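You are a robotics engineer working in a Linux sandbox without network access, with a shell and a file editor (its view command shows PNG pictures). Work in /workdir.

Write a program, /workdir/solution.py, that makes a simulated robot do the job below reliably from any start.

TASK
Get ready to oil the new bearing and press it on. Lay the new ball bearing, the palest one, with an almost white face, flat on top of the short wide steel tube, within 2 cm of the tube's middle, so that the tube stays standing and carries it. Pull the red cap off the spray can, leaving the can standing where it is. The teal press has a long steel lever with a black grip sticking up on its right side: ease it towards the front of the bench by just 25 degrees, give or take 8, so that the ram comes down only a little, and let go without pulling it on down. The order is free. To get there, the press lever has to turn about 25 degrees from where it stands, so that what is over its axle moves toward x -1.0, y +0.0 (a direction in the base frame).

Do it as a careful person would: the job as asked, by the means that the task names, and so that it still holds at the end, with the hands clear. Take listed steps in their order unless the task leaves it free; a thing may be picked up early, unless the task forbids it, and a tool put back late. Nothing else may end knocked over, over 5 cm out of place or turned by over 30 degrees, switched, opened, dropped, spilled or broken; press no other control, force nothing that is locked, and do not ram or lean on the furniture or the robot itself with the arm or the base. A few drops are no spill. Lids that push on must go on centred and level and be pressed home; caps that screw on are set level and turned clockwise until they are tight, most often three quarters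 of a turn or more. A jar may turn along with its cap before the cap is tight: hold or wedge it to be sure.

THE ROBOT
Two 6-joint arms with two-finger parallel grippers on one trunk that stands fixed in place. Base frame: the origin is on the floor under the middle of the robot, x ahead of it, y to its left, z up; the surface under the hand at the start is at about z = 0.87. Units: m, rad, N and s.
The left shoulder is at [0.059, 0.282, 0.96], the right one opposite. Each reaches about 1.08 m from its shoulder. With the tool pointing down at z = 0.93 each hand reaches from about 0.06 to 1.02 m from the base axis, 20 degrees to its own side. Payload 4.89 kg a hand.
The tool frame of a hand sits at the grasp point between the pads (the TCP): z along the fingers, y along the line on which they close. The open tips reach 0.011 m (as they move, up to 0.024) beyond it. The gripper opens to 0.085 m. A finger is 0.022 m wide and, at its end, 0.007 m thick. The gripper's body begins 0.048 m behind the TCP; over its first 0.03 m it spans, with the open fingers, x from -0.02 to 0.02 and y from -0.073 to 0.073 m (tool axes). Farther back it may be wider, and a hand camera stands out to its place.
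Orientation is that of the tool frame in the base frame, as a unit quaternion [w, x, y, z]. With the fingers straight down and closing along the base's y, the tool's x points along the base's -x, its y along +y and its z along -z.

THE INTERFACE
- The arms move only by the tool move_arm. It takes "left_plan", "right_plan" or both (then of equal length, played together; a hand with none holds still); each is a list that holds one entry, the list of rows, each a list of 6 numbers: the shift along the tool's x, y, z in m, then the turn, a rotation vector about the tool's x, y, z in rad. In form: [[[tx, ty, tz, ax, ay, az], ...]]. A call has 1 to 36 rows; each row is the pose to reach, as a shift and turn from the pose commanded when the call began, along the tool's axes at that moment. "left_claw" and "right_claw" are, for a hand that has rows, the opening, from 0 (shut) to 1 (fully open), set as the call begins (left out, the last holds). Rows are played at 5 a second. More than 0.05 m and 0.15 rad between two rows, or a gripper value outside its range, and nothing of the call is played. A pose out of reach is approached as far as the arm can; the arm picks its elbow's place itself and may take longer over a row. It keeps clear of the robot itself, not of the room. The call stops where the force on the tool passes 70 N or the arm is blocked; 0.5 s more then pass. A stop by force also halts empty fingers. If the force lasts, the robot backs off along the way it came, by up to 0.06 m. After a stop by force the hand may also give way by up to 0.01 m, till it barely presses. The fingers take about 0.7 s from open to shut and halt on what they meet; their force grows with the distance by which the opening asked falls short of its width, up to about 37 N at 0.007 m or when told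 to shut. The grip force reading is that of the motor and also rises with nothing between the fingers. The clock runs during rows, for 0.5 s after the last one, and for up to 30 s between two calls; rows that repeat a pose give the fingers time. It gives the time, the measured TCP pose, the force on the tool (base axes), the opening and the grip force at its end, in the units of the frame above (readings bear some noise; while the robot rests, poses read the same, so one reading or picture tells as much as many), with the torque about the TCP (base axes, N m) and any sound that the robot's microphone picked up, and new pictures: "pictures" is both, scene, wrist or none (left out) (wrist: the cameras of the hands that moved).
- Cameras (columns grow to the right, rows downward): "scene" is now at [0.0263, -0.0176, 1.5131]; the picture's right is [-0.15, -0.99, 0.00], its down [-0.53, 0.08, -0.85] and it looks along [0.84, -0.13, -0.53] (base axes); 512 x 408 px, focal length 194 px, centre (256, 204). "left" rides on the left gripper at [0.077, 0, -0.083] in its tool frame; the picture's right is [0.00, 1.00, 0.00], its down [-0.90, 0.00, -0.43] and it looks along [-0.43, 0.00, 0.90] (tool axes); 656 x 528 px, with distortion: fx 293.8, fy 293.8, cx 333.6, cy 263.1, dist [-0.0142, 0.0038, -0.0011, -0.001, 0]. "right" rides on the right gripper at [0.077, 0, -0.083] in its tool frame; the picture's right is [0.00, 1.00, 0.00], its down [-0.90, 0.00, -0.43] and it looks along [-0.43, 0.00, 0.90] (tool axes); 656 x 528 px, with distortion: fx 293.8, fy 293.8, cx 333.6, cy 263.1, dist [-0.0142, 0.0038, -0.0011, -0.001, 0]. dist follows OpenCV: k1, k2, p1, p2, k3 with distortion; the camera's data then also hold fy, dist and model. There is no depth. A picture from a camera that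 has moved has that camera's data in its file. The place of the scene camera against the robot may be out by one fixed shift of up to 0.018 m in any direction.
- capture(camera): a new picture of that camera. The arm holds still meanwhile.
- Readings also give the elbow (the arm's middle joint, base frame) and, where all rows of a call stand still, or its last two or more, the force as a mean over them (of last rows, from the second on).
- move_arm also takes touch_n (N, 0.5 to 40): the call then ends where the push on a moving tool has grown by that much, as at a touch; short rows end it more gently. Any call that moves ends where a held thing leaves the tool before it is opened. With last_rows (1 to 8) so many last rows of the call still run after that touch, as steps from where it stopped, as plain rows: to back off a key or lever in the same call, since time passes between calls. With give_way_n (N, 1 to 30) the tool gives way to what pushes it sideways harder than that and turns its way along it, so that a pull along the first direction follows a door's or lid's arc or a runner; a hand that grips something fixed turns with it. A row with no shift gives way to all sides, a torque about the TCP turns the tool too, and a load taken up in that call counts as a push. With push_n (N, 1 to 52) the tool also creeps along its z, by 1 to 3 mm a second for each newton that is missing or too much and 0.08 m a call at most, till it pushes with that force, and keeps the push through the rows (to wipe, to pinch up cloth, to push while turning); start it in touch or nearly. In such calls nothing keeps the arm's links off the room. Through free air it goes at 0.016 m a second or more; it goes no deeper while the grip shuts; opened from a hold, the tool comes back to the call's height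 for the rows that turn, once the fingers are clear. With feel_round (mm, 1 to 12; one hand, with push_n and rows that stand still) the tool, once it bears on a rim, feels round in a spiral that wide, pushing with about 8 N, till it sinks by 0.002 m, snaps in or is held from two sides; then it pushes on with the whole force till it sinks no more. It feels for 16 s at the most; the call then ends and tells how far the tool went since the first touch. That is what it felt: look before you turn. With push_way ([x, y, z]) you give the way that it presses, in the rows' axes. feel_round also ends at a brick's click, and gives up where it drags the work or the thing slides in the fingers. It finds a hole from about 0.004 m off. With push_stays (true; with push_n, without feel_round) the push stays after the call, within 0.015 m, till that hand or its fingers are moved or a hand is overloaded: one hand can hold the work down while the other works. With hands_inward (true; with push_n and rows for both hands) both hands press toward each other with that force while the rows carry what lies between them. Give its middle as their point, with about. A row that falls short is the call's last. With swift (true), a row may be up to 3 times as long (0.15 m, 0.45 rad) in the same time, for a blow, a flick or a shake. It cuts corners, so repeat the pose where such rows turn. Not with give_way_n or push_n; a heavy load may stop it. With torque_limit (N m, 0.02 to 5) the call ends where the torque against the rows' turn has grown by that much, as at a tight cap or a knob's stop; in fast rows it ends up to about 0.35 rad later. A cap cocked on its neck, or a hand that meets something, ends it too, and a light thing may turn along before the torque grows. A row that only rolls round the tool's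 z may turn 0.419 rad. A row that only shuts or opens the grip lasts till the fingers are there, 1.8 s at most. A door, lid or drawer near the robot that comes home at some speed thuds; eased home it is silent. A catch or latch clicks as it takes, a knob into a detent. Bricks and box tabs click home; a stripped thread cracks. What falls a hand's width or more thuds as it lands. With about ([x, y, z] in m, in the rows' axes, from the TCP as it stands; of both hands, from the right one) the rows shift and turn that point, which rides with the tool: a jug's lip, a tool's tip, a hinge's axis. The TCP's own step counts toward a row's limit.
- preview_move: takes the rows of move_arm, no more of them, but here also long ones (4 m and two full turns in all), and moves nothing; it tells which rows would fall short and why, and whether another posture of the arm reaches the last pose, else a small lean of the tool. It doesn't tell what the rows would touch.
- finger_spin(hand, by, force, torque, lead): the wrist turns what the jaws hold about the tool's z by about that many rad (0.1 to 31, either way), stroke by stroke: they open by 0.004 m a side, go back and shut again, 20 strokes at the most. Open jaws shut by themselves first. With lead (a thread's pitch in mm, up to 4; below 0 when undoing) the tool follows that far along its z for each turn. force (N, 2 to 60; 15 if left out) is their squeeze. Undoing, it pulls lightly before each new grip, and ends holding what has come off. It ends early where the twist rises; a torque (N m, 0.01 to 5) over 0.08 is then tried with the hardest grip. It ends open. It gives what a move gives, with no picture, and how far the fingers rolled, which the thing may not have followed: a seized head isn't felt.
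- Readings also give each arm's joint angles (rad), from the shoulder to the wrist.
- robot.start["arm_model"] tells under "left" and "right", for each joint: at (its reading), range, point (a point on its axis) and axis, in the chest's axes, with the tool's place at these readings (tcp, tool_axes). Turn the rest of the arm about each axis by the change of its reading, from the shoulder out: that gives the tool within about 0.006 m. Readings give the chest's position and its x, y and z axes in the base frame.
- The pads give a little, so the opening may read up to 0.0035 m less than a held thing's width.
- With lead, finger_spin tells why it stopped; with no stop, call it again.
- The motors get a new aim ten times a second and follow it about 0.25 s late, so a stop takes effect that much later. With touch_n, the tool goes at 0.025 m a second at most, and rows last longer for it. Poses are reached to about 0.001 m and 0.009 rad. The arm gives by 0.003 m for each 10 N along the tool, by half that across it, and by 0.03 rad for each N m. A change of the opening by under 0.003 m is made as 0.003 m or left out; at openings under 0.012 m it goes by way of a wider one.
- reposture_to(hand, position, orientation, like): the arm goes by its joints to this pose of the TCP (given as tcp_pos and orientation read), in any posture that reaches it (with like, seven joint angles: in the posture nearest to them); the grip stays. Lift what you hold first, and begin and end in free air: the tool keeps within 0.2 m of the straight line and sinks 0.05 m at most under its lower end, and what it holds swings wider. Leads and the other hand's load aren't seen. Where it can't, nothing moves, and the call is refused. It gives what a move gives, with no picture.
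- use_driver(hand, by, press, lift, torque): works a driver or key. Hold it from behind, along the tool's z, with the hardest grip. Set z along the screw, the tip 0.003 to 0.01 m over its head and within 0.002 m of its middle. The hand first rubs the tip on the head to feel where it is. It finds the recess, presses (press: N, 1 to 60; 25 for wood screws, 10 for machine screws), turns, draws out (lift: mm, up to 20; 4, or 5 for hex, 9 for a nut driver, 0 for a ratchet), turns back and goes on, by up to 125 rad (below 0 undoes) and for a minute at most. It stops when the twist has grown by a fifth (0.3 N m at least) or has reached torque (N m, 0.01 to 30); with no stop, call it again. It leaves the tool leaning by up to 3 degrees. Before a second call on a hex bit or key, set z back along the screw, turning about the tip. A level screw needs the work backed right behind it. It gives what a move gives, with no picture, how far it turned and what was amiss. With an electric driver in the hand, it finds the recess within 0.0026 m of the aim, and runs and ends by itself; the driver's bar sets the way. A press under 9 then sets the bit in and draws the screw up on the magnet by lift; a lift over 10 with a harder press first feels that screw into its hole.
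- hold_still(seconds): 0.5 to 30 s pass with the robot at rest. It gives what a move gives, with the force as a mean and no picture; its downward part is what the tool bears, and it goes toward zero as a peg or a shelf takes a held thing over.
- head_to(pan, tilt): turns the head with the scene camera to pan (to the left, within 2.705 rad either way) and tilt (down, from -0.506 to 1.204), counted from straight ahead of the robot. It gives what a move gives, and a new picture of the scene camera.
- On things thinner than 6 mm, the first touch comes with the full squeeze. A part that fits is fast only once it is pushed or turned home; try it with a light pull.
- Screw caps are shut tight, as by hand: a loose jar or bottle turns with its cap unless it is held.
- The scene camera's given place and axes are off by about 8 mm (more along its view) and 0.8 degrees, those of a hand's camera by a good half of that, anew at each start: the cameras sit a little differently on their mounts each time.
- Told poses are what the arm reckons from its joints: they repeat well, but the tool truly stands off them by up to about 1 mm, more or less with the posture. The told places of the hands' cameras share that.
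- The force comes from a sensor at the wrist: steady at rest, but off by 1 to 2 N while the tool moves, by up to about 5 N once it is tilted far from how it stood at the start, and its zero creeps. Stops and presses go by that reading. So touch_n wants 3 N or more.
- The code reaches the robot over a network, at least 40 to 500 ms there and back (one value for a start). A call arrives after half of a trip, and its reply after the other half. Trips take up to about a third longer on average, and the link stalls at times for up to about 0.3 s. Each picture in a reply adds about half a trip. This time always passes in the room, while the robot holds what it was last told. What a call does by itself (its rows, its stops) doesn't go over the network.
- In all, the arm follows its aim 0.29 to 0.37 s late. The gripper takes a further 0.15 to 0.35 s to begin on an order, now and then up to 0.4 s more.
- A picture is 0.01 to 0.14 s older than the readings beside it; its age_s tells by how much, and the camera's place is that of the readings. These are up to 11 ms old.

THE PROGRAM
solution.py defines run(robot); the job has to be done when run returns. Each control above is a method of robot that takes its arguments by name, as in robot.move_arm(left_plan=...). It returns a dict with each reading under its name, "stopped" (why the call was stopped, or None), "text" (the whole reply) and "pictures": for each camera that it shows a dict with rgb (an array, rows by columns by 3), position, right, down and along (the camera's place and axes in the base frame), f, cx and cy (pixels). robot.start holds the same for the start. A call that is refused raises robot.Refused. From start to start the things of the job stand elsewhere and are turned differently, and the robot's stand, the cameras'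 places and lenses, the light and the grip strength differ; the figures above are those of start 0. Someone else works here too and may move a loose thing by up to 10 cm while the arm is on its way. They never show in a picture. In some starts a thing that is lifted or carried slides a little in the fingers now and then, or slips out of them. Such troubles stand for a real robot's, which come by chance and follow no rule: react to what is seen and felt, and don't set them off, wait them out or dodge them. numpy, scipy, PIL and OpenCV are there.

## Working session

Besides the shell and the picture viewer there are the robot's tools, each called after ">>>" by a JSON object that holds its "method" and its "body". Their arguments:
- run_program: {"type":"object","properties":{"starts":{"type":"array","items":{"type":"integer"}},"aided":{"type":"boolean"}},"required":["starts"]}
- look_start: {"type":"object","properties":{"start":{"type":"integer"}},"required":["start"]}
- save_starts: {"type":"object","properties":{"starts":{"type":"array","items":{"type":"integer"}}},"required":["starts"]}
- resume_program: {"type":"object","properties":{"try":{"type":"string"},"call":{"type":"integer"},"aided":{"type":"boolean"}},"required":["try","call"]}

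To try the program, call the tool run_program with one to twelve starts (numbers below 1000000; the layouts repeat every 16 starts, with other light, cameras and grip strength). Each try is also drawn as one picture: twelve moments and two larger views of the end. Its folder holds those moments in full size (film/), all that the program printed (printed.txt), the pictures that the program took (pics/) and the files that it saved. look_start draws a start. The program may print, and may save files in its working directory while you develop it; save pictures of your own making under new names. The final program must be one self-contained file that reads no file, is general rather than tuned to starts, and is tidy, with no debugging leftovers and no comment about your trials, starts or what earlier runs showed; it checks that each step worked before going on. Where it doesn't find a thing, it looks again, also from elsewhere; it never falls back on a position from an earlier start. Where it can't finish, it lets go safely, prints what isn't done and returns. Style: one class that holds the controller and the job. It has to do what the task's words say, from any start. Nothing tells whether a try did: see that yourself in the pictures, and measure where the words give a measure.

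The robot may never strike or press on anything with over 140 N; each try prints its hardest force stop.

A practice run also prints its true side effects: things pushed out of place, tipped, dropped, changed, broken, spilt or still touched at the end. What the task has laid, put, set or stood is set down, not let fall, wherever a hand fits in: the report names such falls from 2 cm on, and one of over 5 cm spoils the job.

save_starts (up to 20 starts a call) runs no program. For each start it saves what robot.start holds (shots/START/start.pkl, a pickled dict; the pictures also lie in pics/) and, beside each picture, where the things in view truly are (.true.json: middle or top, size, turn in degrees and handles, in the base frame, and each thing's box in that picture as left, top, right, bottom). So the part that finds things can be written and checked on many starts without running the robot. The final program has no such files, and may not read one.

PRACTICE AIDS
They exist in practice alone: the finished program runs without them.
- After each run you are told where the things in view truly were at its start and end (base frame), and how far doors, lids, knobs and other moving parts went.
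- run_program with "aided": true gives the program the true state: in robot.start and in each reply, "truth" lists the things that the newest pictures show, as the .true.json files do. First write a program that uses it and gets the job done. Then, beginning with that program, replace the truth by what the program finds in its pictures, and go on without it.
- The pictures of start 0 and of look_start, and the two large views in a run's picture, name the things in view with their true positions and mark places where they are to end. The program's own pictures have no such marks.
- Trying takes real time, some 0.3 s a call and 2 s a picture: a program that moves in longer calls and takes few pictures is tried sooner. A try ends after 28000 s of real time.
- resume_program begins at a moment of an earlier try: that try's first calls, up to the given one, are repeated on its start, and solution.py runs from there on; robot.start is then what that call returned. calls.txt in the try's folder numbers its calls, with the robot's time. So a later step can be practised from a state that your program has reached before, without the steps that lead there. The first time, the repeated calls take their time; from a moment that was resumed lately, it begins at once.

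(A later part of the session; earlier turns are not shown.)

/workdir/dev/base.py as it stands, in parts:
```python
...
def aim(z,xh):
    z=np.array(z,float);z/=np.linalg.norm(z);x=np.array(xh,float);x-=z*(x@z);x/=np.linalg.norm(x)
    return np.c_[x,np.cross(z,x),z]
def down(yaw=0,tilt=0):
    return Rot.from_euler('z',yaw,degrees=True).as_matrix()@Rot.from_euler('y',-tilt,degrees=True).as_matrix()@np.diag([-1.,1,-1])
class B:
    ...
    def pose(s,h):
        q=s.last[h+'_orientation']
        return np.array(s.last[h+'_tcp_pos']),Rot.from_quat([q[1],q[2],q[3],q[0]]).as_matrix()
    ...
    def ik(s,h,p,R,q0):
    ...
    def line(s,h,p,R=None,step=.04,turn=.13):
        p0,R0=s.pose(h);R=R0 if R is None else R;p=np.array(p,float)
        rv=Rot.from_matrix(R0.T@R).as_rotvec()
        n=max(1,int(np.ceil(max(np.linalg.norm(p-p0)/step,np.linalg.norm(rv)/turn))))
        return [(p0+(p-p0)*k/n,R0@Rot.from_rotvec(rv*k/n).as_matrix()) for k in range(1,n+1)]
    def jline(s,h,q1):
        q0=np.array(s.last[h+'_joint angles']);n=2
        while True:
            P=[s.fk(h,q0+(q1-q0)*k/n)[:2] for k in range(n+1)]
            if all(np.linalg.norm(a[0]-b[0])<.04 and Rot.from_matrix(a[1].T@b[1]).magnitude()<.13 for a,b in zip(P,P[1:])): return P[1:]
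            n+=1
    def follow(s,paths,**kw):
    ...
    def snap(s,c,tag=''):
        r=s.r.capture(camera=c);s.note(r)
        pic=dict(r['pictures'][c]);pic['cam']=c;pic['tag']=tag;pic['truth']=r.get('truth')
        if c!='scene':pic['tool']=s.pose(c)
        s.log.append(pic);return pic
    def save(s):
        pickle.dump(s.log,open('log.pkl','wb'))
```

View /workdir/dev/a.png

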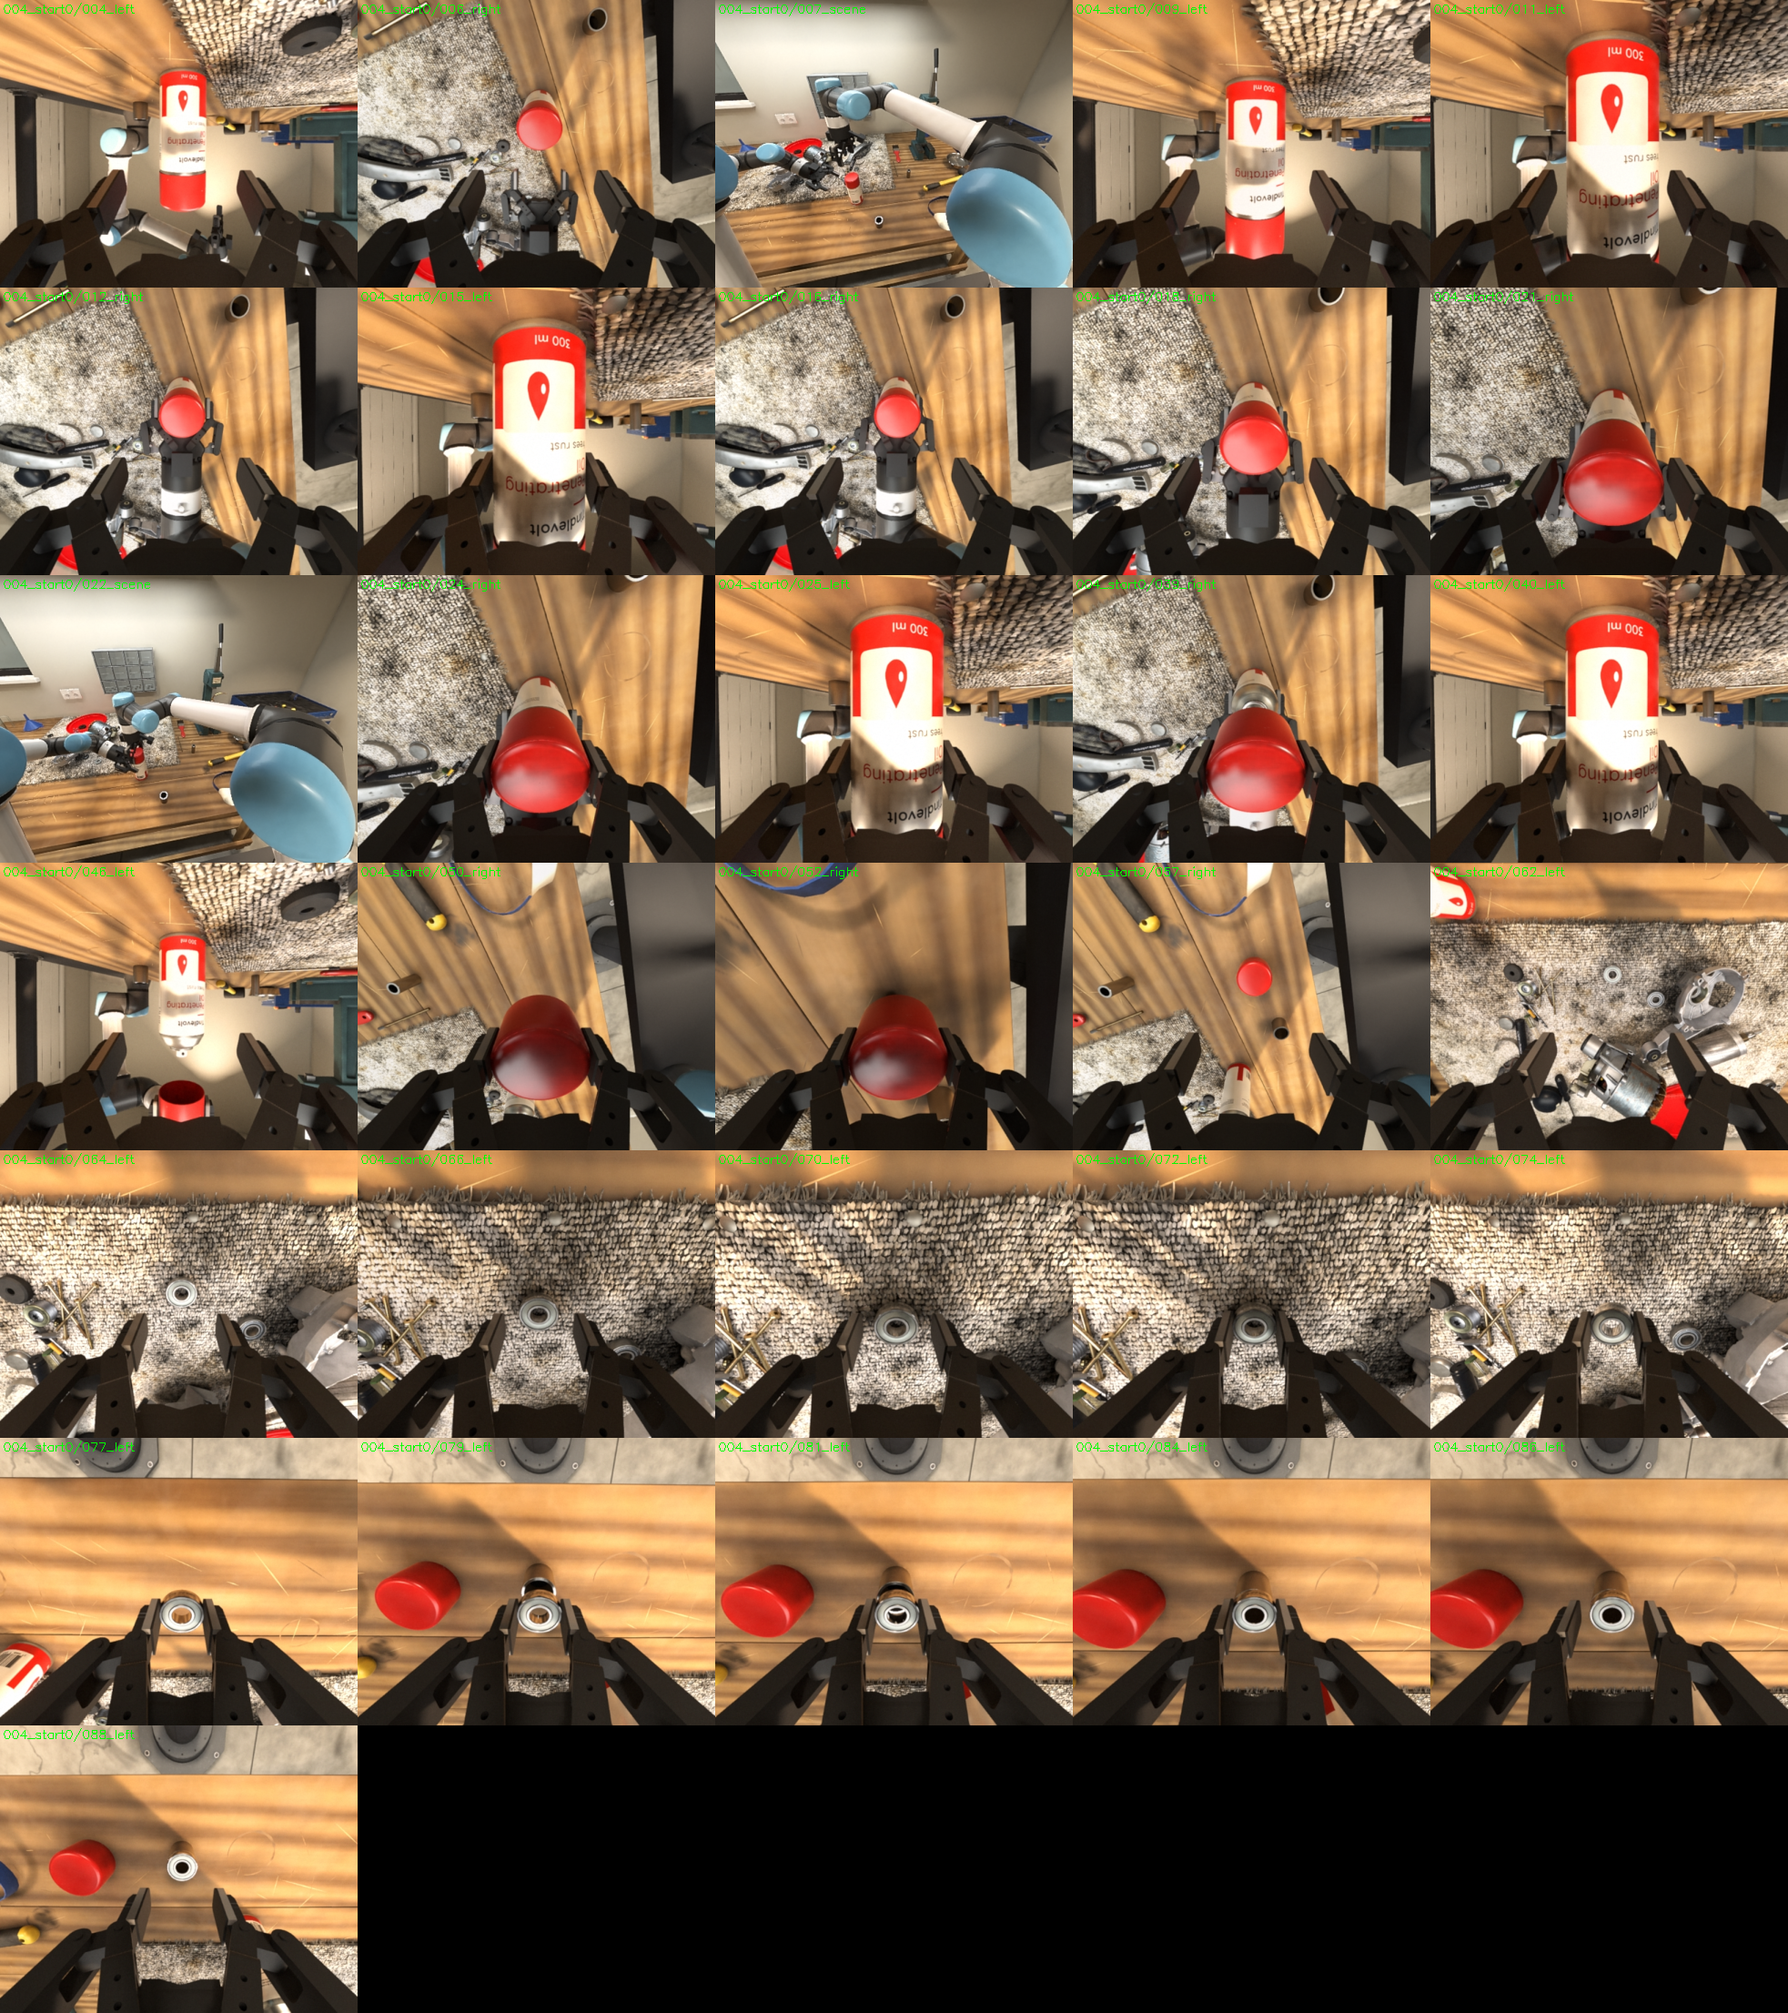

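```bash
cd /workdir; cat > dev/e3.py <<'E'
def side(psi,th):
    a,t=np.radians([psi,th]);return aim([np.cos(a)*np.cos(t),np.sin(a)*np.cos(t),-np.sin(t)],[0,0,-1])
CAM=np.array([.077,0,-.083]);SIGHT=np.array([-.33,0,.944])
def look(target,R,d): return np.array(target)-R@(CAM+SIGHT*d),R
def run(robot):
    b=B(robot);T=b.truth
    _p=print
    for h in('left','right','scene'):
        pic=dict(robot.start['pictures'][h]);pic.update(cam=h,tag='start',truth=robot.start['truth'],tool=b.pose(h) if h!='scene' else None);b.log.append(pic)
    def mv(**t):
        P={h:b.line(h,*v) for h,v in t.items()}
        n=max(map(len,P.values()))
        b.follow({h:p+[p[-1]]*(n+2-len(p)) for h,p in P.items()})
    for yaw,tilt in((55,8),(-55,8),(0,-22)):
        mv(left=look([.62,.36,.87],down(yaw,tilt),.36),right=look([.52,-.04,.87],down(yaw,tilt),.42))
        b.snap('left','cal');b.snap('right','cal')
    bp=np.array(T['new bearing']['centre'])
    mv(left=(np.r_[bp[:2],1.03],down(0)),right=([.36,-.04,1.25],down(0)))
    b.snap('left','hover');b.snap('right','survey')
    can=np.array(T['penetrating oil can']['centre']);tube=np.array(T['wide drift tube']['centre']);bp=np.array(T['new bearing']['centre'])
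    mv(left=(np.r_[bp[:2],.94],down(0)),right=(np.r_[can[:2],1.13],down(70)))
    b.snap('left','hover');b.snap('right','can')
    mv(left=([.5,.35,1.2],down(0)),right=(np.r_[tube[:2],1.1],down(0)))
    b.snap('right','tube')
    mv(right=([.5,-.3,1.3],down(0,30)))
    pv=np.array(T['press lever']['pivot'])
    tg=pv+[.04,0,.2]
    mv(right=look(tg,down(-14,72),.36));b.snap('right','lever');b.snap('scene')
    mv(right=look(tg,down(14,72),.36));b.snap('right','lever')
    if abs(can[0]-.512)<.001:
        mv(right=([.5,-.3,1.3],down(0,30)))
        q=b.ik('left',np.array([.45,.15,1.2]),side(-100,25),[.2,.3,0,2,2.2,.45,-1.6]);b.follow({'left':b.jline('left',q)})
        for yaw in(-10,80,-100):
            mv(right=([.42,-.1,1.1],down(yaw)));b.snap('left','hand');b.log[-1]['other']=b.pose('right')
    b.save()
E
cat dev/base.py dev/e3.py > solution.py
```

```text
(no output)
```

>>> {"method": "run_program", "body": {"starts": [16,17,18,19,21,22,23,24,26,27,29,30], "aided": true}}

```text
start 16: the program ran to its end; ended at 57 s after 31 calls; force stops 0; side effects: none; picture: runs/005_start16/film.png
truly, at the start (base frame, m): new bearing middle [0.637, 0.37, 0.882], turned -120.0 degrees; wide drift tube middle [0.367, 0.001, 0.89], turned 18.0 degrees; penetrating oil can middle [0.512, 0.111, 0.951], turned 146.0 degrees; press lever middle [0.925, -0.428, 1.402], turned to 0.0 degrees (shut 0.0, open 190.0); lid middle [0.512, 0.111, 1.023], turned 146.0 degrees; press ram middle [0.83, -0.37, 1.325], slid to 0.0 (shut 0.0, open 0.112); narrow drift tube middle [0.63, -0.2, 0.9], turned -90.0 degrees; safety goggles middle [0.371, -0.324, 0.907], turned -78.0 degrees; long bolt middle [0.658, 0.244, 0.884], turned 131.0 degrees; grub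 screw middle [0.635, 0.211, 0.879], turned 131.0 degrees; inner ring middle [0.637, 0.37, 0.882], turned to 0.0 degrees (shut 0.0, open 360.0); pulley screw middle [0.664, 0.201, 0.885], turned -90.0 degrees; long bolt middle [0.665, 0.233, 0.882], turned 13.0 degrees; rubber foot middle [0.635, 0.179, 0.882], turned -90.0 degrees; belt pulley middle [0.664, 0.201, 0.884], turned -90.0 degrees; long bolt middle [0.685, 0.249, 0.884], turned -3.0 degrees
truly, at the end (base frame, m): new bearing middle [0.637, 0.37, 0.882], turned -120.0 degrees; wide drift tube middle [0.367, 0.001, 0.89], turned 18.0 degrees; penetrating oil can middle [0.512, 0.111, 0.951], turned 146.0 degrees; press lever middle [0.925, -0.428, 1.402], turned to 0.0 degrees (shut 0.0, open 190.0); lid middle [0.512, 0.111, 1.023], turned 146.0 degrees; narrow drift tube middle [0.63, -0.2, 0.9], turned -90.0 degrees; safety goggles middle [0.371, -0.324, 0.907], turned -78.0 degrees; small grease brush middle [0.72, -0.13, 0.873], turned 2.0 degrees; belt pulley middle [0.664, 0.201, 0.884], turned -90.0 degrees; steel end cap middle [0.749, 0.132, 0.881], turned -90.0 degrees
truly, parts that move: press lever turns from 0 (shut) to 190 (open) degrees: 0 at the start, 0 to 0 on the way, 0 at the end; press ram slides from 0 (shut) to 112 (open) mm: 0 at the start, 0 to 0 on the way, 0 at the end; inner ring turns from 0 (shut) to 360 (open) degrees: 0 at the start, 0 to 0 on the way, 0 at the end; inner ring turns from 0 (shut) to 360 (open) degrees: 0 at the start, 0 to 0 on the way, 0 at the end; inner ring turns from 0 (shut) to 360 (open) degrees: 0 at the start, 0 to 0 on the way, 0 at the end
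] None
t12.2 right [ 0.58   -0.0402  1.1832] err 0.0006 0.007 F [-0.4, 0.8, -0.1] M [-0.09, -0.09, 0.04] gap 0.0851 0.1 q [0.367, 0.613, 0.0, 0.607, 0.859, 1.431, 0.34] None
t15.5 left [0.6371 0.3693 1.0308] err 0.0011 0.004 F [0.6, 0.1, 0.0] M [0.0, 0.08, 0.0] gap 0.0851 0.2 q [-0.147, 0.202, 0.0, 1.635, 1.84, 1.571, -0.141] None
t15.5 right [ 0.3597 -0.0405  1.2497] err 0.0007 0.007 F [0.1, -0.2, 0.4] M [0.03, 0.01, 0.01] gap 0.0851 0.1 q [0.623, -0.024, 0.0, 1.318, 1.288, 1.574, 0.625] None
t19.7 left [0.6369 0.3699 0.9393] err 0.0007 0.004 F [0.0, 0.0, 0.4] M [0.01, 0.0, 0.01] gap 0.0851 0.0 q [-0.148, 0.283, 0.0, 1.785, 2.066, 1.571, -0.143] None
t19.7 right [0.5117 0.1121 1.1305] err 0.0012 0.005 F [-0.2, 0.3, 0.0] M [-0.05, -0.04, 0.01] gap 0.0851 0.2 q [0.674, 0.473, 0.0, 1.011, 1.487, 1.571, -0.552] None
t24.0 left [0.4998 0.3515 1.2002] err 0.0015 0.006 F [0.5, 0.1, -0.2] M [-0.01, 0.07, -0.01] gap 0.0851 0.1 q [-0.152, -0.148, 0.0, 1.56, 1.412, 1.571, -0.157] None
t24.0 right [0.3672 0.0014 1.1001] err 0.0005 0.004 F [-0.1, 0.8, 0.2] M [-0.12, -0.02, 0.0] gap 0.0851 0.0 q [0.681, 0.031, 0.0, 1.648, 1.681, 1.569, 0.681] None
t27.8 right [ 0.4998 -0.2996  1.3015] err 0.0016 0.006 F [-0.7, -1.5, 0.0] M [0.14, -0.07, 0.11] gap 0.0851 0.0 q [-0.038, -0.363, 0.0, 1.665, 1.826, 1.557, -0.035] None
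t30.6 right [ 0.6671 -0.3664  1.5069] err 0.0011 0.003 F [-1.2, -2.2, -1.9] M [-0.05, -0.26, 0.35] gap 0.0851 0.0 q [-0.066, -0.08, 0.0, 1.382, 2.553, 1.738, 0.059] None
t33.5 right [ 0.6666 -0.49    1.508 ] err 0.0005 0.005 F [-1.5, -1.6, -0.7] M [0.0, -0.08, 0.14] gap 0.0851 0.0 q [-0.654, -0.099, 0.0, 1.382, 2.372, 0.733, -0.375] None
t37.1 right [ 0.4988 -0.2995  1.3015] err 0.002 0.007 F [-0.5, -0.9, -0.1] M [0.08, -0.03, 0.06] gap 0.0851 0.0 q [-0.049, -0.368, 0.0, 1.669, 1.822, 1.539, -0.047] None
t42.1 left [0.4504 0.1505 1.2004] err 0.0008 0.002 F [-2.4, -2.1, -2.1] M [-0.16, -0.06, 0.3] gap 0.0851 0.0 q [-0.192, -0.143, 0.0, 1.758, 0.96, 0.56, -2.307] None
t45.0 right [ 0.4201 -0.0994  1.0998] err 0.0006 0.004 F [-0.3, -0.3, -0.2] M [0.02, -0.04, -0.01] gap 0.0851 0.1 q [0.445, -0.061, 0.0, 1.74, 1.676, 1.571, 0.62] None
t49.5 right [ 0.4198 -0.1001  1.0997] err 0.0004 0.003 F [-0.3, -0.1, -0.1] M [0.02, -0.04, 0.01] gap 0.0851 0.0 q [0.445, -0.063, 0.0, 1.74, 1.676, 1.573, -0.949] None
t56.3 right [ 0.4198 -0.0999  1.1001] err 0.0002 0.003 F [-0.8, 0.6, 0.1] M [-0.1, -0.11, 0.0] gap 0.0851 0.1 q [0.445, -0.063, 0.0, 1.742, 1.677, 1.569, 2.19] None

start 17: the program ran to its end; ended at 33 s after 23 calls; force stops 0; side effects: none; picture: runs/005_start17/film.png
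truly, at the start (base frame, m): new bearing middle [0.587, 0.42, 0.882], turned -120.0 degrees; wide drift tube middle [0.292, -0.06, 0.89], turned -175.0 degrees; penetrating oil can middle [0.348, 0.095, 0.951], turned 58.0 degrees; press lever middle [0.875, -0.378, 1.402], turned to 0.0 degrees (shut 0.0, open 190.0); press ram middle [0.78, -0.32, 1.325], slid to 0.0 (shut 0.0, open 0.112); lid middle [0.348, 0.095, 1.023], turned 58.0 degrees; pulley screw middle [0.614, 0.251, 0.885], turned -90.0 degrees; long bolt middle [0.608, 0.294, 0.884], turned 131.0 degrees; rubber foot middle [0.585, 0.229, 0.882], turned -90.0 degrees; narrow drift tube middle [0.58, -0.15, 0.9], turned -90.0 degrees; belt pulley middle [0.614, 0.251, 0.884], turned -90.0 degrees; long bolt middle [0.615, 0.283, 0.882], turned 13.0 degrees; long bolt middle [0.616, 0.274, 0.88], turned 147.0 degrees; long bolt middle [0.635, 0.299, 0.884], turned -3.0 degrees; short screw middle [0.631, 0.264, 0.881], turned 75.0 degrees; short driver bit middle [0.647, 0.242, 0.886], turned 61.0 degrees
truly, at the end (base frame, m): new bearing middle [0.587, 0.42, 0.882], turned -120.0 degrees; wide drift tube middle [0.292, -0.06, 0.89], turned -175.0 degrees; penetrating oil can middle [0.348, 0.095, 0.951], turned 58.0 degrees; press lever middle [0.875, -0.378, 1.402], turned to 0.0 degrees (shut 0.0, open 190.0); press ram middle [0.78, -0.32, 1.325], slid to 0.0 (shut 0.0, open 0.112); inner ring middle [0.587, 0.42, 0.882], turned to 0.0 degrees (shut 0.0, open 360.0); long bolt middle [0.608, 0.294, 0.884], turned 131.0 degrees; grub screw middle [0.585, 0.261, 0.879], turned 131.0 degrees; long bolt middle [0.615, 0.283, 0.882], turned 13.0 degrees; lid middle [0.348, 0.095, 1.023],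 turned 58.0 degrees; pulley screw middle [0.614, 0.251, 0.885], turned -90.0 degrees; long bolt middle [0.635, 0.299, 0.884], turned -3.0 degrees; long bolt middle [0.616, 0.274, 0.88], turned 147.0 degrees; belt pulley middle [0.614, 0.251, 0.884], turned -90.0 degrees; rubber foot middle [0.585, 0.229, 0.882], turned -90.0 degrees; short screw middle [0.631, 0.264, 0.881], turned 75.0 degrees
truly, parts that move: press lever turns from 0 (shut) to 190 (open) degrees: 0 at the start, 0 to 0 on the way, 0 at the end; press ram slides from 0 (shut) to 112 (open) mm: 0 at the start, 0 to 0 on the way, 0 at the end; inner ring turns from 0 (shut) to 360 (open) degrees: 0 at the start, 0 to 0 on the way, 0 at the end; inner ring turns from 0 (shut) to 360 (open) degrees: 0 at the start, 0 to 0 on the way, 0 at the end; inner ring turns from 0 (shut) to 360 (open) degrees: 0 at the start, 0 to 0 on the way, 0 at the end
t2.9 left [0.5755 0.2973 1.1187] err 0.0006 0.005 F [0.7, 0.4, 0.4] M [-0.06, 0.12, -0.01] gap 0.0852 0.1 q [0.031, 0.024, 0.0, 1.635, 1.738, 1.686, 0.984] None
t2.9 right [ 0.4602 -0.1259  1.1719] err 0.0003 0.004 F [0.1, 0.8, -0.1] M [-0.1, 0.0, 0.0] gap 0.0852 0.0 q [0.316, -0.108, 0.0, 1.634, 1.637, 1.484, -0.637] None
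t8.0 left [0.5757 0.4228 1.1188] err 0.0005 0.006 F [0.7, 0.6, -0.7] M [-0.1, 0.08, -0.03] gap 0.0852 0.0 q [-0.333, -0.028, 0.0, 1.676, 1.686, 1.436, -1.286] None
t8.0 right [0.46   0.0455 1.1708] err 0.0011 0.007 F [0.1, -0.3, 0.2] M [0.03, 0.01, -0.01] gap 0.0852 0.0 q [0.698, 0.286, 0.0, 1.173, 1.443, 1.714, 1.655] None
t12.1 left [0.6768 0.3599 1.1237] err 0.0007 0.003 F [-0.7, 0.3, -1.0] M [-0.05, -0.05, 0.02] gap 0.0852 0.1 q [-0.105, 0.536, 0.0, 0.881, 1.037, 1.613, -0.094] None
t12.1 right [ 0.5797 -0.0406  1.184 ] err 0.0009 0.009 F [-0.4, 0.0, 1.4] M [-0.01, -0.08, 0.04] gap 0.0852 0.0 q [0.367, 0.607, 0.0, 0.613, 0.866, 1.431, 0.347] None
t15.3 left [0.5872 0.4204 1.0301] err 0.0005 0.008 F [0.0, -0.8, 0.1] M [0.11, 0.01, 0.0] gap 0.0852 0.1 q [-0.255, 0.082, 0.0, 1.777, 1.855, 1.576, -0.262] None
t15.3 right [ 0.3599 -0.0396  1.2506] err 0.0007 0.008 F [0.3, 0.3, 0.0] M [-0.04, 0.04, 0.0] gap 0.0852 0.1 q [0.623, -0.021, 0.0, 1.311, 1.283, 1.573, 0.623] None
t19.4 left [0.5872 0.4198 0.9398] err 0.0003 0.006 F [0.5, 0.2, -0.6] M [-0.04, 0.08, 0.0] gap 0.0852 0.1 q [-0.258, 0.168, 0.0, 1.932, 2.1, 1.567, -0.257] None
t19.4 right [0.3482 0.095  1.1306] err 0.0006 0.001 F [0.2, -0.2, -0.3] M [0.03, 0.02, 0.0] gap 0.0852 0.2 q [0.831, 0.195, 0.0, 1.386, 1.581, 1.571, -0.389] None
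t23.5 left [0.5009 0.3496 1.2003] err 0.001 0.003 F [0.8, -0.3, 0.0] M [0.05, 0.11, -0.03] gap 0.0852 0.0 q [-0.147, -0.145, 0.0, 1.559, 1.414, 1.571, -0.143] None
t23.5 right [ 0.2925 -0.0602  1.0989] err 0.0012 0.004 F [0.4, 0.9, 0.7] M [-0.14, 0.06, 0.0] gap 0.0852 0.1 q [0.681, -0.199, 0.0, 1.861, 1.665, 1.573, 0.677] None
t27.2 right [ 0.4999 -0.3003  1.2996] err 0.0005 0.003 F [0.2, 1.2, -1.8] M [-0.19, -0.14, -0.13] gap 0.0852 0.1 q [-0.047, -0.367, 0.0, 1.674, 1.831, 1.546, -0.042] None
t29.8 right [ 0.6173 -0.3163  1.5077] err 0.001 0.006 F [0.6, 1.1, -4.2] M [-0.25, -0.56, -0.25] gap 0.0852 0.0 q [0.077, -0.152, 0.0, 1.44, 2.525, 1.878, 0.105] None
t32.6 right [ 0.6158 -0.4409  1.5074] err 0.001 0.006 F [0.6, 2.3, -4.5] M [0.0, -0.61, -0.37] gap 0.0852 0.0 q [-0.628, -0.25, 0.0, 1.51, 2.374, 0.756, -0.346] None

start 18: the program ran to its end; ended at 32 s after 23 calls; force stops 0; side effects: none; picture: runs/005_start18/film.png
truly, at the start (base frame, m): new bearing middle [0.587, 0.37, 0.882], turned -120.0 degrees; wide drift tube middle [0.357, 0.034, 0.89], turned -10.0 degrees; penetrating oil can middle [0.393, -0.043, 0.951], turned 66.0 degrees; press lever middle [0.875, -0.428, 1.402], turned to 0.0 degrees (shut 0.0, open 190.0); press ram middle [0.78, -0.37, 1.325], slid to 0.0 (shut 0.0, open 0.112); lid middle [0.393, -0.043, 1.023], turned 66.0 degrees; narrow drift tube middle [0.58, -0.2, 0.9], turned -90.0 degrees; long bolt middle [0.608, 0.244, 0.884], turned 131.0 degrees; pulley screw middle [0.614, 0.201, 0.885], turned -90.0 degrees; grub screw middle [0.585, 0.211, 0.879], turned 131.0 degrees; long bolt middle [0.615, 0.233, 0.882], turned 13.0 degrees; inner ring middle [0.587, 0.37, 0.882], turned to 0.0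 degrees (shut 0.0, open 360.0); long bolt middle [0.635, 0.249, 0.884], turned -3.0 degrees; belt pulley middle [0.614, 0.201, 0.884], turned -90.0 degrees; rubber foot middle [0.585, 0.179, 0.882], turned -90.0 degrees; long bolt middle [0.616, 0.224, 0.88], turned 147.0 degrees
truly, at the end (base frame, m): new bearing middle [0.587, 0.37, 0.882], turned -120.0 degrees; wide drift tube middle [0.357, 0.034, 0.89], turned -10.0 degrees; penetrating oil can middle [0.393, -0.043, 0.951], turned 66.0 degrees; press lever middle [0.875, -0.428, 1.402], turned to 0.0 degrees (shut 0.0, open 190.0); press ram middle [0.78, -0.37, 1.325], slid to 0.0 (shut 0.0, open 0.112); inner ring middle [0.587, 0.37, 0.882], turned to 0.0 degrees (shut 0.0, open 360.0); long bolt middle [0.608, 0.244, 0.884], turned 131.0 degrees; long bolt middle [0.635, 0.249, 0.884], turned -3.0 degrees; long bolt middle [0.615, 0.233, 0.882], turned 13.0 degrees; grub screw middle [0.585, 0.211, 0.879], turned 131.0 degrees; old bearing middle [0.638, 0.457, 0.882], turned -70.0 degrees; inner ring middle [0.638, 0.457, 0.882], turned to 0.0 degrees (shut 0.0, open 360.0); pulley screw middle [0.614, 0.201, 0.885], turned -90.0 degrees; long bolt middle [0.616, 0.224, 0.88], turned 147.0 degrees; motor end shield middle [0.651, 0.502, 0.916], turned -49.0 degrees; belt pulley middle [0.614, 0.201, 0.884], turned -90.0 degrees
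truly, parts that move: press lever turns from 0 (shut) to 190 (open) degrees: 0 at the start, 0 to 0 on the way, 0 at the end; press ram slides from 0 (shut) to 112 (open) mm: 0 at the start, 0 to 0 on the way, 0 at the end; inner ring turns from 0 (shut) to 360 (open) degrees: 0 at the start, 0 to 0 on the way, 0 at the end; inner ring turns from 0 (shut) to 360 (open) degrees: 0 at the start, 0 to 0 on the way, 0 at the end; inner ring turns from 0 (shut) to 360 (open) degrees: 0 at the start, 0 to 0 on the way, 0 at the end
t2.8 left [0.5754 0.2962 1.1182] err 0.0008 0.003 F [0.0, 0.5, 0.0] M [-0.08, 0.0, 0.02] gap 0.0852 0.1 q [0.033, 0.026, 0.0, 1.632, 1.733, 1.684, 0.99] None
t2.8 right [ 0.4604 -0.1258  1.1719] err 0.0004 0.004 F [-0.1, 0.4, 0.5] M [-0.06, -0.02, 0.0] gap 0.0852 0.1 q [0.318, -0.108, 0.0, 1.635, 1.641, 1.487, -0.641] None
t7.7 left [0.576  0.4238 1.1187] err 0.0007 0.005 F [-0.3, 0.1, 0.3] M [-0.03, -0.03, 0.01] gap 0.0852 0.0 q [-0.335, -0.028, 0.0, 1.676, 1.688, 1.436, -1.29] None
t7.7 right [0.4604 0.046  1.1722] err 0.0006 0.008 F [0.2, -0.5, 0.2] M [0.08, 0.03, 0.01] gap 0.0852 0.0 q [0.696, 0.288, 0.0, 1.166, 1.436, 1.71, 1.663] None
t11.4 left [0.6775 0.3593 1.124 ] err 0.0007 0.008 F [-0.4, -0.3, 0.7] M [0.0, -0.11, -0.03] gap 0.0852 0.1 q [-0.103, 0.539, 0.0, 0.874, 1.03, 1.611, -0.103] None
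t11.4 right [ 0.5799 -0.0404  1.1832] err 0.0008 0.007 F [1.6, 0.8, 0.1] M [-0.12, 0.2, 0.03] gap 0.0852 0.1 q [0.368, 0.609, 0.0, 0.613, 0.866, 1.435, 0.339] None
t14.5 left [0.5868 0.3695 1.03  ] err 0.0005 0.005 F [0.5, 0.2, 0.3] M [-0.03, 0.06, 0.0] gap 0.0852 0.0 q [-0.159, 0.087, 0.0, 1.772, 1.859, 1.574, -0.157] None
t14.5 right [ 0.3606 -0.0397  1.2507] err 0.001 0.004 F [0.7, 0.2, 0.5] M [-0.03, 0.09, 0.0] gap 0.0852 0.0 q [0.621, -0.024, 0.0, 1.316, 1.29, 1.569, 0.62] None
t18.4 left [0.5876 0.3695 0.9399] err 0.0008 0.007 F [0.1, 0.0, 0.4] M [-0.02, 0.0, 0.0] gap 0.0852 0.1 q [-0.159, 0.173, 0.0, 1.927, 2.103, 1.573, -0.157] None
t18.4 right [ 0.3931 -0.0429  1.1298] err 0.0002 0.007 F [0.0, -0.2, 0.2] M [0.02, -0.01, 0.01] gap 0.0852 0.1 q [0.579, -0.016, 0.0, 1.62, 1.604, 1.574, -0.637] None
t22.2 left [0.5002 0.3524 1.2003] err 0.0024 0.005 F [0.3, 0.4, -0.5] M [-0.07, 0.05, -0.01] gap 0.0852 0.0 q [-0.155, -0.148, 0.0, 1.56, 1.414, 1.567, -0.154] None
t22.2 right [0.3569 0.0337 1.1   ] err 0.0003 0.007 F [0.6, -0.1, 0.5] M [0.02, 0.08, 0.0] gap 0.0852 0.0 q [0.744, 0.082, 0.0, 1.595, 1.681, 1.574, 0.737] None
t26.0 right [ 0.4996 -0.3007  1.2999] err 0.0008 0.007 F [-0.4, -0.5, -0.7] M [0.06, -0.11, 0.04] gap 0.0852 0.0 q [-0.045, -0.363, 0.0, 1.667, 1.82, 1.552, -0.038] None
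t28.7 right [ 0.6161 -0.366   1.507 ] err 0.0007 0.004 F [-0.1, -4.2, -2.4] M [0.11, -0.38, 0.57] gap 0.0852 0.0 q [-0.072, -0.197, 0.0, 1.485, 2.541, 1.737, 0.052] None
t31.3 right [ 0.6165 -0.49    1.5075] err 0.0003 0.008 F [0.0, -1.7, -1.8] M [0.12, -0.3, 0.22] gap 0.0852 0.1 q [-0.747, -0.222, 0.0, 1.475, 2.283, 0.646, -0.442] None

start 19: the program ran to its end; ended at 28 s after 23 calls; force stops 0; side effects: none; picture: runs/005_start19/film.png
truly, at the start (base frame, m): new bearing middle [0.587, 0.42, 0.882], turned -120.0 degrees; wide drift tube middle [0.28, -0.008, 0.89], turned 141.0 degrees; penetrating oil can middle [0.448, 0.006, 0.951], turned -50.0 degrees; press lever middle [0.875, -0.378, 1.402], turned to 0.0 degrees (shut 0.0, open 190.0); press ram middle [0.78, -0.32, 1.325], slid to 0.0 (shut 0.0, open 0.112); lid middle [0.448, 0.006, 1.023], turned -50.0 degrees; pulley screw middle [0.614, 0.251, 0.885], turned -90.0 degrees; long bolt middle [0.608, 0.294, 0.884], turned 131.0 degrees; rubber foot middle [0.585, 0.229, 0.882], turned -90.0 degrees; narrow drift tube middle [0.58, -0.15, 0.9], turned -90.0 degrees; belt pulley middle [0.614, 0.251, 0.884], turned -90.0 degrees; long bolt middle [0.615, 0.283, 0.882], turned 13.0 degrees; long bolt middle [0.616, 0.274, 0.88], turned 147.0 degrees; long bolt middle [0.635, 0.299, 0.884], turned -3.0 degrees; short screw middle [0.631, 0.264, 0.881], turned 75.0 degrees; short driver bit middle [0.647, 0.242, 0.886], turned 61.0 degrees
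truly, at the end (base frame, m): new bearing middle [0.587, 0.42, 0.882], turned -120.0 degrees; wide drift tube middle [0.28, -0.008, 0.89], turned 141.0 degrees; penetrating oil can middle [0.448, 0.006, 0.951], turned -50.0 degrees; press lever middle [0.875, -0.378, 1.402], turned to 0.0 degrees (shut 0.0, open 190.0); press ram middle [0.78, -0.32, 1.325], slid to 0.0 (shut 0.0, open 0.112); inner ring middle [0.587, 0.42, 0.882], turned to 0.0 degrees (shut 0.0, open 360.0); long bolt middle [0.608, 0.294, 0.884], turned 131.0 degrees; grub screw middle [0.585, 0.261, 0.879], turned 131.0 degrees; long bolt middle [0.615, 0.283, 0.882], turned 13.0 degrees; pulley screw middle [0.614, 0.251, 0.885], turned -90.0 degrees; long bolt middle [0.635, 0.299, 0.884], turned -3.0 degrees; long bolt middle [0.616, 0.274, 0.88], turned 147.0 degrees; belt pulley middle [0.614, 0.251, 0.884], turned -90.0 degrees; rubber foot middle [0.585, 0.229, 0.882], turned -90.0 degrees; short screw middle [0.631, 0.264, 0.881], turned 75.0 degrees; short driver bit middle [0.647, 0.242, 0.886], turned 61.0 degrees
truly, parts that move: press lever turns from 0 (shut) to 190 (open) degrees: 0 at the start, 0 to 0 on the way, 0 at the end; press ram slides from 0 (shut) to 112 (open) mm: 0 at the start, 0 to 0 on the way, 0 at the end; inner ring turns from 0 (shut) to 360 (open) degrees: 0 at the start, 0 to 0 on the way, 0 at the end; inner ring turns from 0 (shut) to 360 (open) degrees: 0 at the start, 0 to 0 on the way, 0 at the end; inner ring turns from 0 (shut) to 360 (open) degrees: 0 at the start, 0 to 0 on the way, 0 at the end
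t2.8 left [0.5757 0.2967 1.1187] err 0.0002 0.002 F [-0.3, -0.1, 0.2] M [0.02, -0.03, -0.02] gap 0.0852 0.1 q [0.033, 0.024, 0.0, 1.635, 1.738, 1.688, 0.99] None
t2.8 right [ 0.4601 -0.126   1.1715] err 0.0005 0.002 F [-0.3, -0.8, -0.5] M [0.12, -0.06, 0.01] gap 0.0852 0.0 q [0.318, -0.108, 0.0, 1.634, 1.637, 1.487, -0.637] None
t7.1 left [0.5759 0.4237 1.1179] err 0.0008 0.003 F [-0.5, -1.1, 0.0] M [0.15, -0.09, 0.01] gap 0.0852 0.0 q [-0.335, -0.026, 0.0, 1.677, 1.688, 1.436, -1.297] None
t7.1 right [0.4602 0.0462 1.1712] err 0.0008 0.005 F [0.2, -0.4, -0.3] M [0.04, 0.02, 0.02] gap 0.0852 0.1 q [0.698, 0.288, 0.0, 1.168, 1.44, 1.712, 1.662] None
t10.4 left [0.6769 0.3598 1.1236] err 0.0006 0.004 F [0.7, 0.1, -0.6] M [-0.03, 0.13, 0.01] gap 0.0852 0.0 q [-0.106, 0.538, 0.0, 0.878, 1.031, 1.607, -0.096] None
t10.4 right [ 0.5797 -0.0398  1.1847] err 0.0012 0.005 F [1.0, -0.4, 1.1] M [0.05, 0.07, -0.01] gap 0.0852 0.0 q [0.37, 0.614, 0.0, 0.599, 0.857, 1.436, 0.342] None
t13.0 left [0.587  0.4199 1.0303] err 0.0003 0.003 F [-0.1, 0.1, 0.3] M [-0.01, -0.01, -0.02] gap 0.0852 0.0 q [-0.258, 0.08, 0.0, 1.777, 1.855, 1.569, -0.255] None
t13.0 right [ 0.3608 -0.0401  1.2505] err 0.0009 0.006 F [0.6, -0.3, -0.3] M [0.04, 0.09, 0.01] gap 0.0852 0.0 q [0.618, -0.024, 0.0, 1.316, 1.288, 1.566, 0.62] None
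t16.3 left [0.5879 0.4208 0.9399] err 0.0012 0.01 F [-0.2, 0.0, -0.1] M [0.01, -0.01, 0.0] gap 0.0852 0.0 q [-0.257, 0.168, 0.0, 1.93, 2.103, 1.574, -0.264] None
t16.3 right [0.4485 0.006  1.13  ] err 0.0005 0.003 F [0.0, 0.1, 0.5] M [-0.02, 0.0, 0.01] gap 0.0852 0.1 q [0.597, 0.162, 0.0, 1.428, 1.592, 1.571, -0.627] None
t19.7 left [0.5012 0.3499 1.2003] err 0.0012 0.003 F [0.2, 0.6, -0.4] M [-0.09, 0.04, -0.01] gap 0.0852 0.0 q [-0.148, -0.143, 0.0, 1.555, 1.41, 1.569, -0.147] None
t19.7 right [ 0.2801 -0.0081  1.0993] err 0.0007 0.006 F [0.3, -0.1, -0.2] M [0.02, 0.05, 0.01] gap 0.0852 0.0 q [0.792, -0.098, 0.0, 1.775, 1.676, 1.576, 0.791] None
t23.1 right [ 0.499  -0.3014  1.2988] err 0.0021 0.007 F [-1.7, 0.2, -2.7] M [-0.01, -0.4, 0.02] gap 0.0852 0.0 q [-0.052, -0.37, 0.0, 1.676, 1.829, 1.541, -0.038] None
t25.6 right [ 0.6166 -0.3146  1.5074] err 0.0012 0.006 F [-2.9, 0.0, -5.3] M [-0.14, -0.86, 0.17] gap 0.0852 0.1 q [0.079, -0.152, 0.0, 1.442, 2.525, 1.878, 0.105] None
t27.8 right [ 0.6168 -0.4411  1.5086] err 0.0014 0.009 F [-3.2, -0.3, -6.1] M [0.26, -0.95, -0.01] gap 0.0852 0.0 q [-0.63, -0.246, 0.0, 1.506, 2.375, 0.75, -0.347] None

start 21: the program ran to its end; ended at 34 s after 23 calls; force stops 0; side effects: none; picture: runs/005_start21/film.png
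truly, at the start (base frame, m): new bearing middle [0.587, 0.37, 0.882], turned -120.0 degrees; wide drift tube middle [0.438, 0.0, 0.89], turned -163.0 degrees; penetrating oil can middle [0.268, -0.03, 0.951], turned 178.0 degrees; press lever middle [0.875, -0.428, 1.402], turned to 0.0 degrees (shut 0.0, open 190.0); press ram middle [0.78, -0.37, 1.325], slid to 0.0 (shut 0.0, open 0.112); narrow drift tube middle [0.58, -0.2, 0.9], turned -90.0 degrees; long bolt middle [0.608, 0.244, 0.884], turned 131.0 degrees; pulley screw middle [0.614, 0.201, 0.885], turned -90.0 degrees; grub screw middle [0.585, 0.211, 0.879], turned 131.0 degrees; long bolt middle [0.615, 0.233, 0.882], turned 13.0 degrees; inner ring middle [0.587, 0.37, 0.882], turned to 0.0 degrees (shut 0.0, open 360.0); long bolt middle [0.635, 0.249, 0.884], turned -3.0 degrees; belt pulley middle [0.614, 0.201, 0.884], turned -90.0 degrees; rubber foot middle [0.585, 0.179, 0.882], turned -90.0 degrees; long bolt middle [0.616, 0.224, 0.88], turned 147.0 degrees; short screw middle [0.631, 0.214, 0.881], turned 75.0 degrees
truly, at the end (base frame, m): new bearing middle [0.587, 0.37, 0.882], turned -120.0 degrees; wide drift tube middle [0.438, 0.0, 0.89], turned -163.0 degrees; penetrating oil can middle [0.268, -0.03, 0.951], turned 178.0 degrees; press lever middle [0.875, -0.428, 1.402], turned to 0.0 degrees (shut 0.0, open 190.0); press ram middle [0.78, -0.37, 1.325], slid to 0.0 (shut 0.0, open 0.112); inner ring middle [0.587, 0.37, 0.882], turned to 0.0 degrees (shut 0.0, open 360.0); long bolt middle [0.608, 0.244, 0.884], turned 131.0 degrees; long bolt middle [0.635, 0.249, 0.884], turned -3.0 degrees; long bolt middle [0.615, 0.233, 0.882], turned 13.0 degrees; grub screw middle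 [0.585, 0.211, 0.879], turned 131.0 degrees; old bearing middle [0.638, 0.457, 0.882], turned -70.0 degrees; pulley screw middle [0.614, 0.201, 0.885], turned -90.0 degrees; long bolt middle [0.616, 0.224, 0.88], turned 147.0 degrees; motor end shield middle [0.651, 0.502, 0.916], turned -49.0 degrees; belt pulley middle [0.614, 0.201, 0.884], turned -90.0 degrees; short screw middle [0.631, 0.214, 0.881], turned 75.0 degrees
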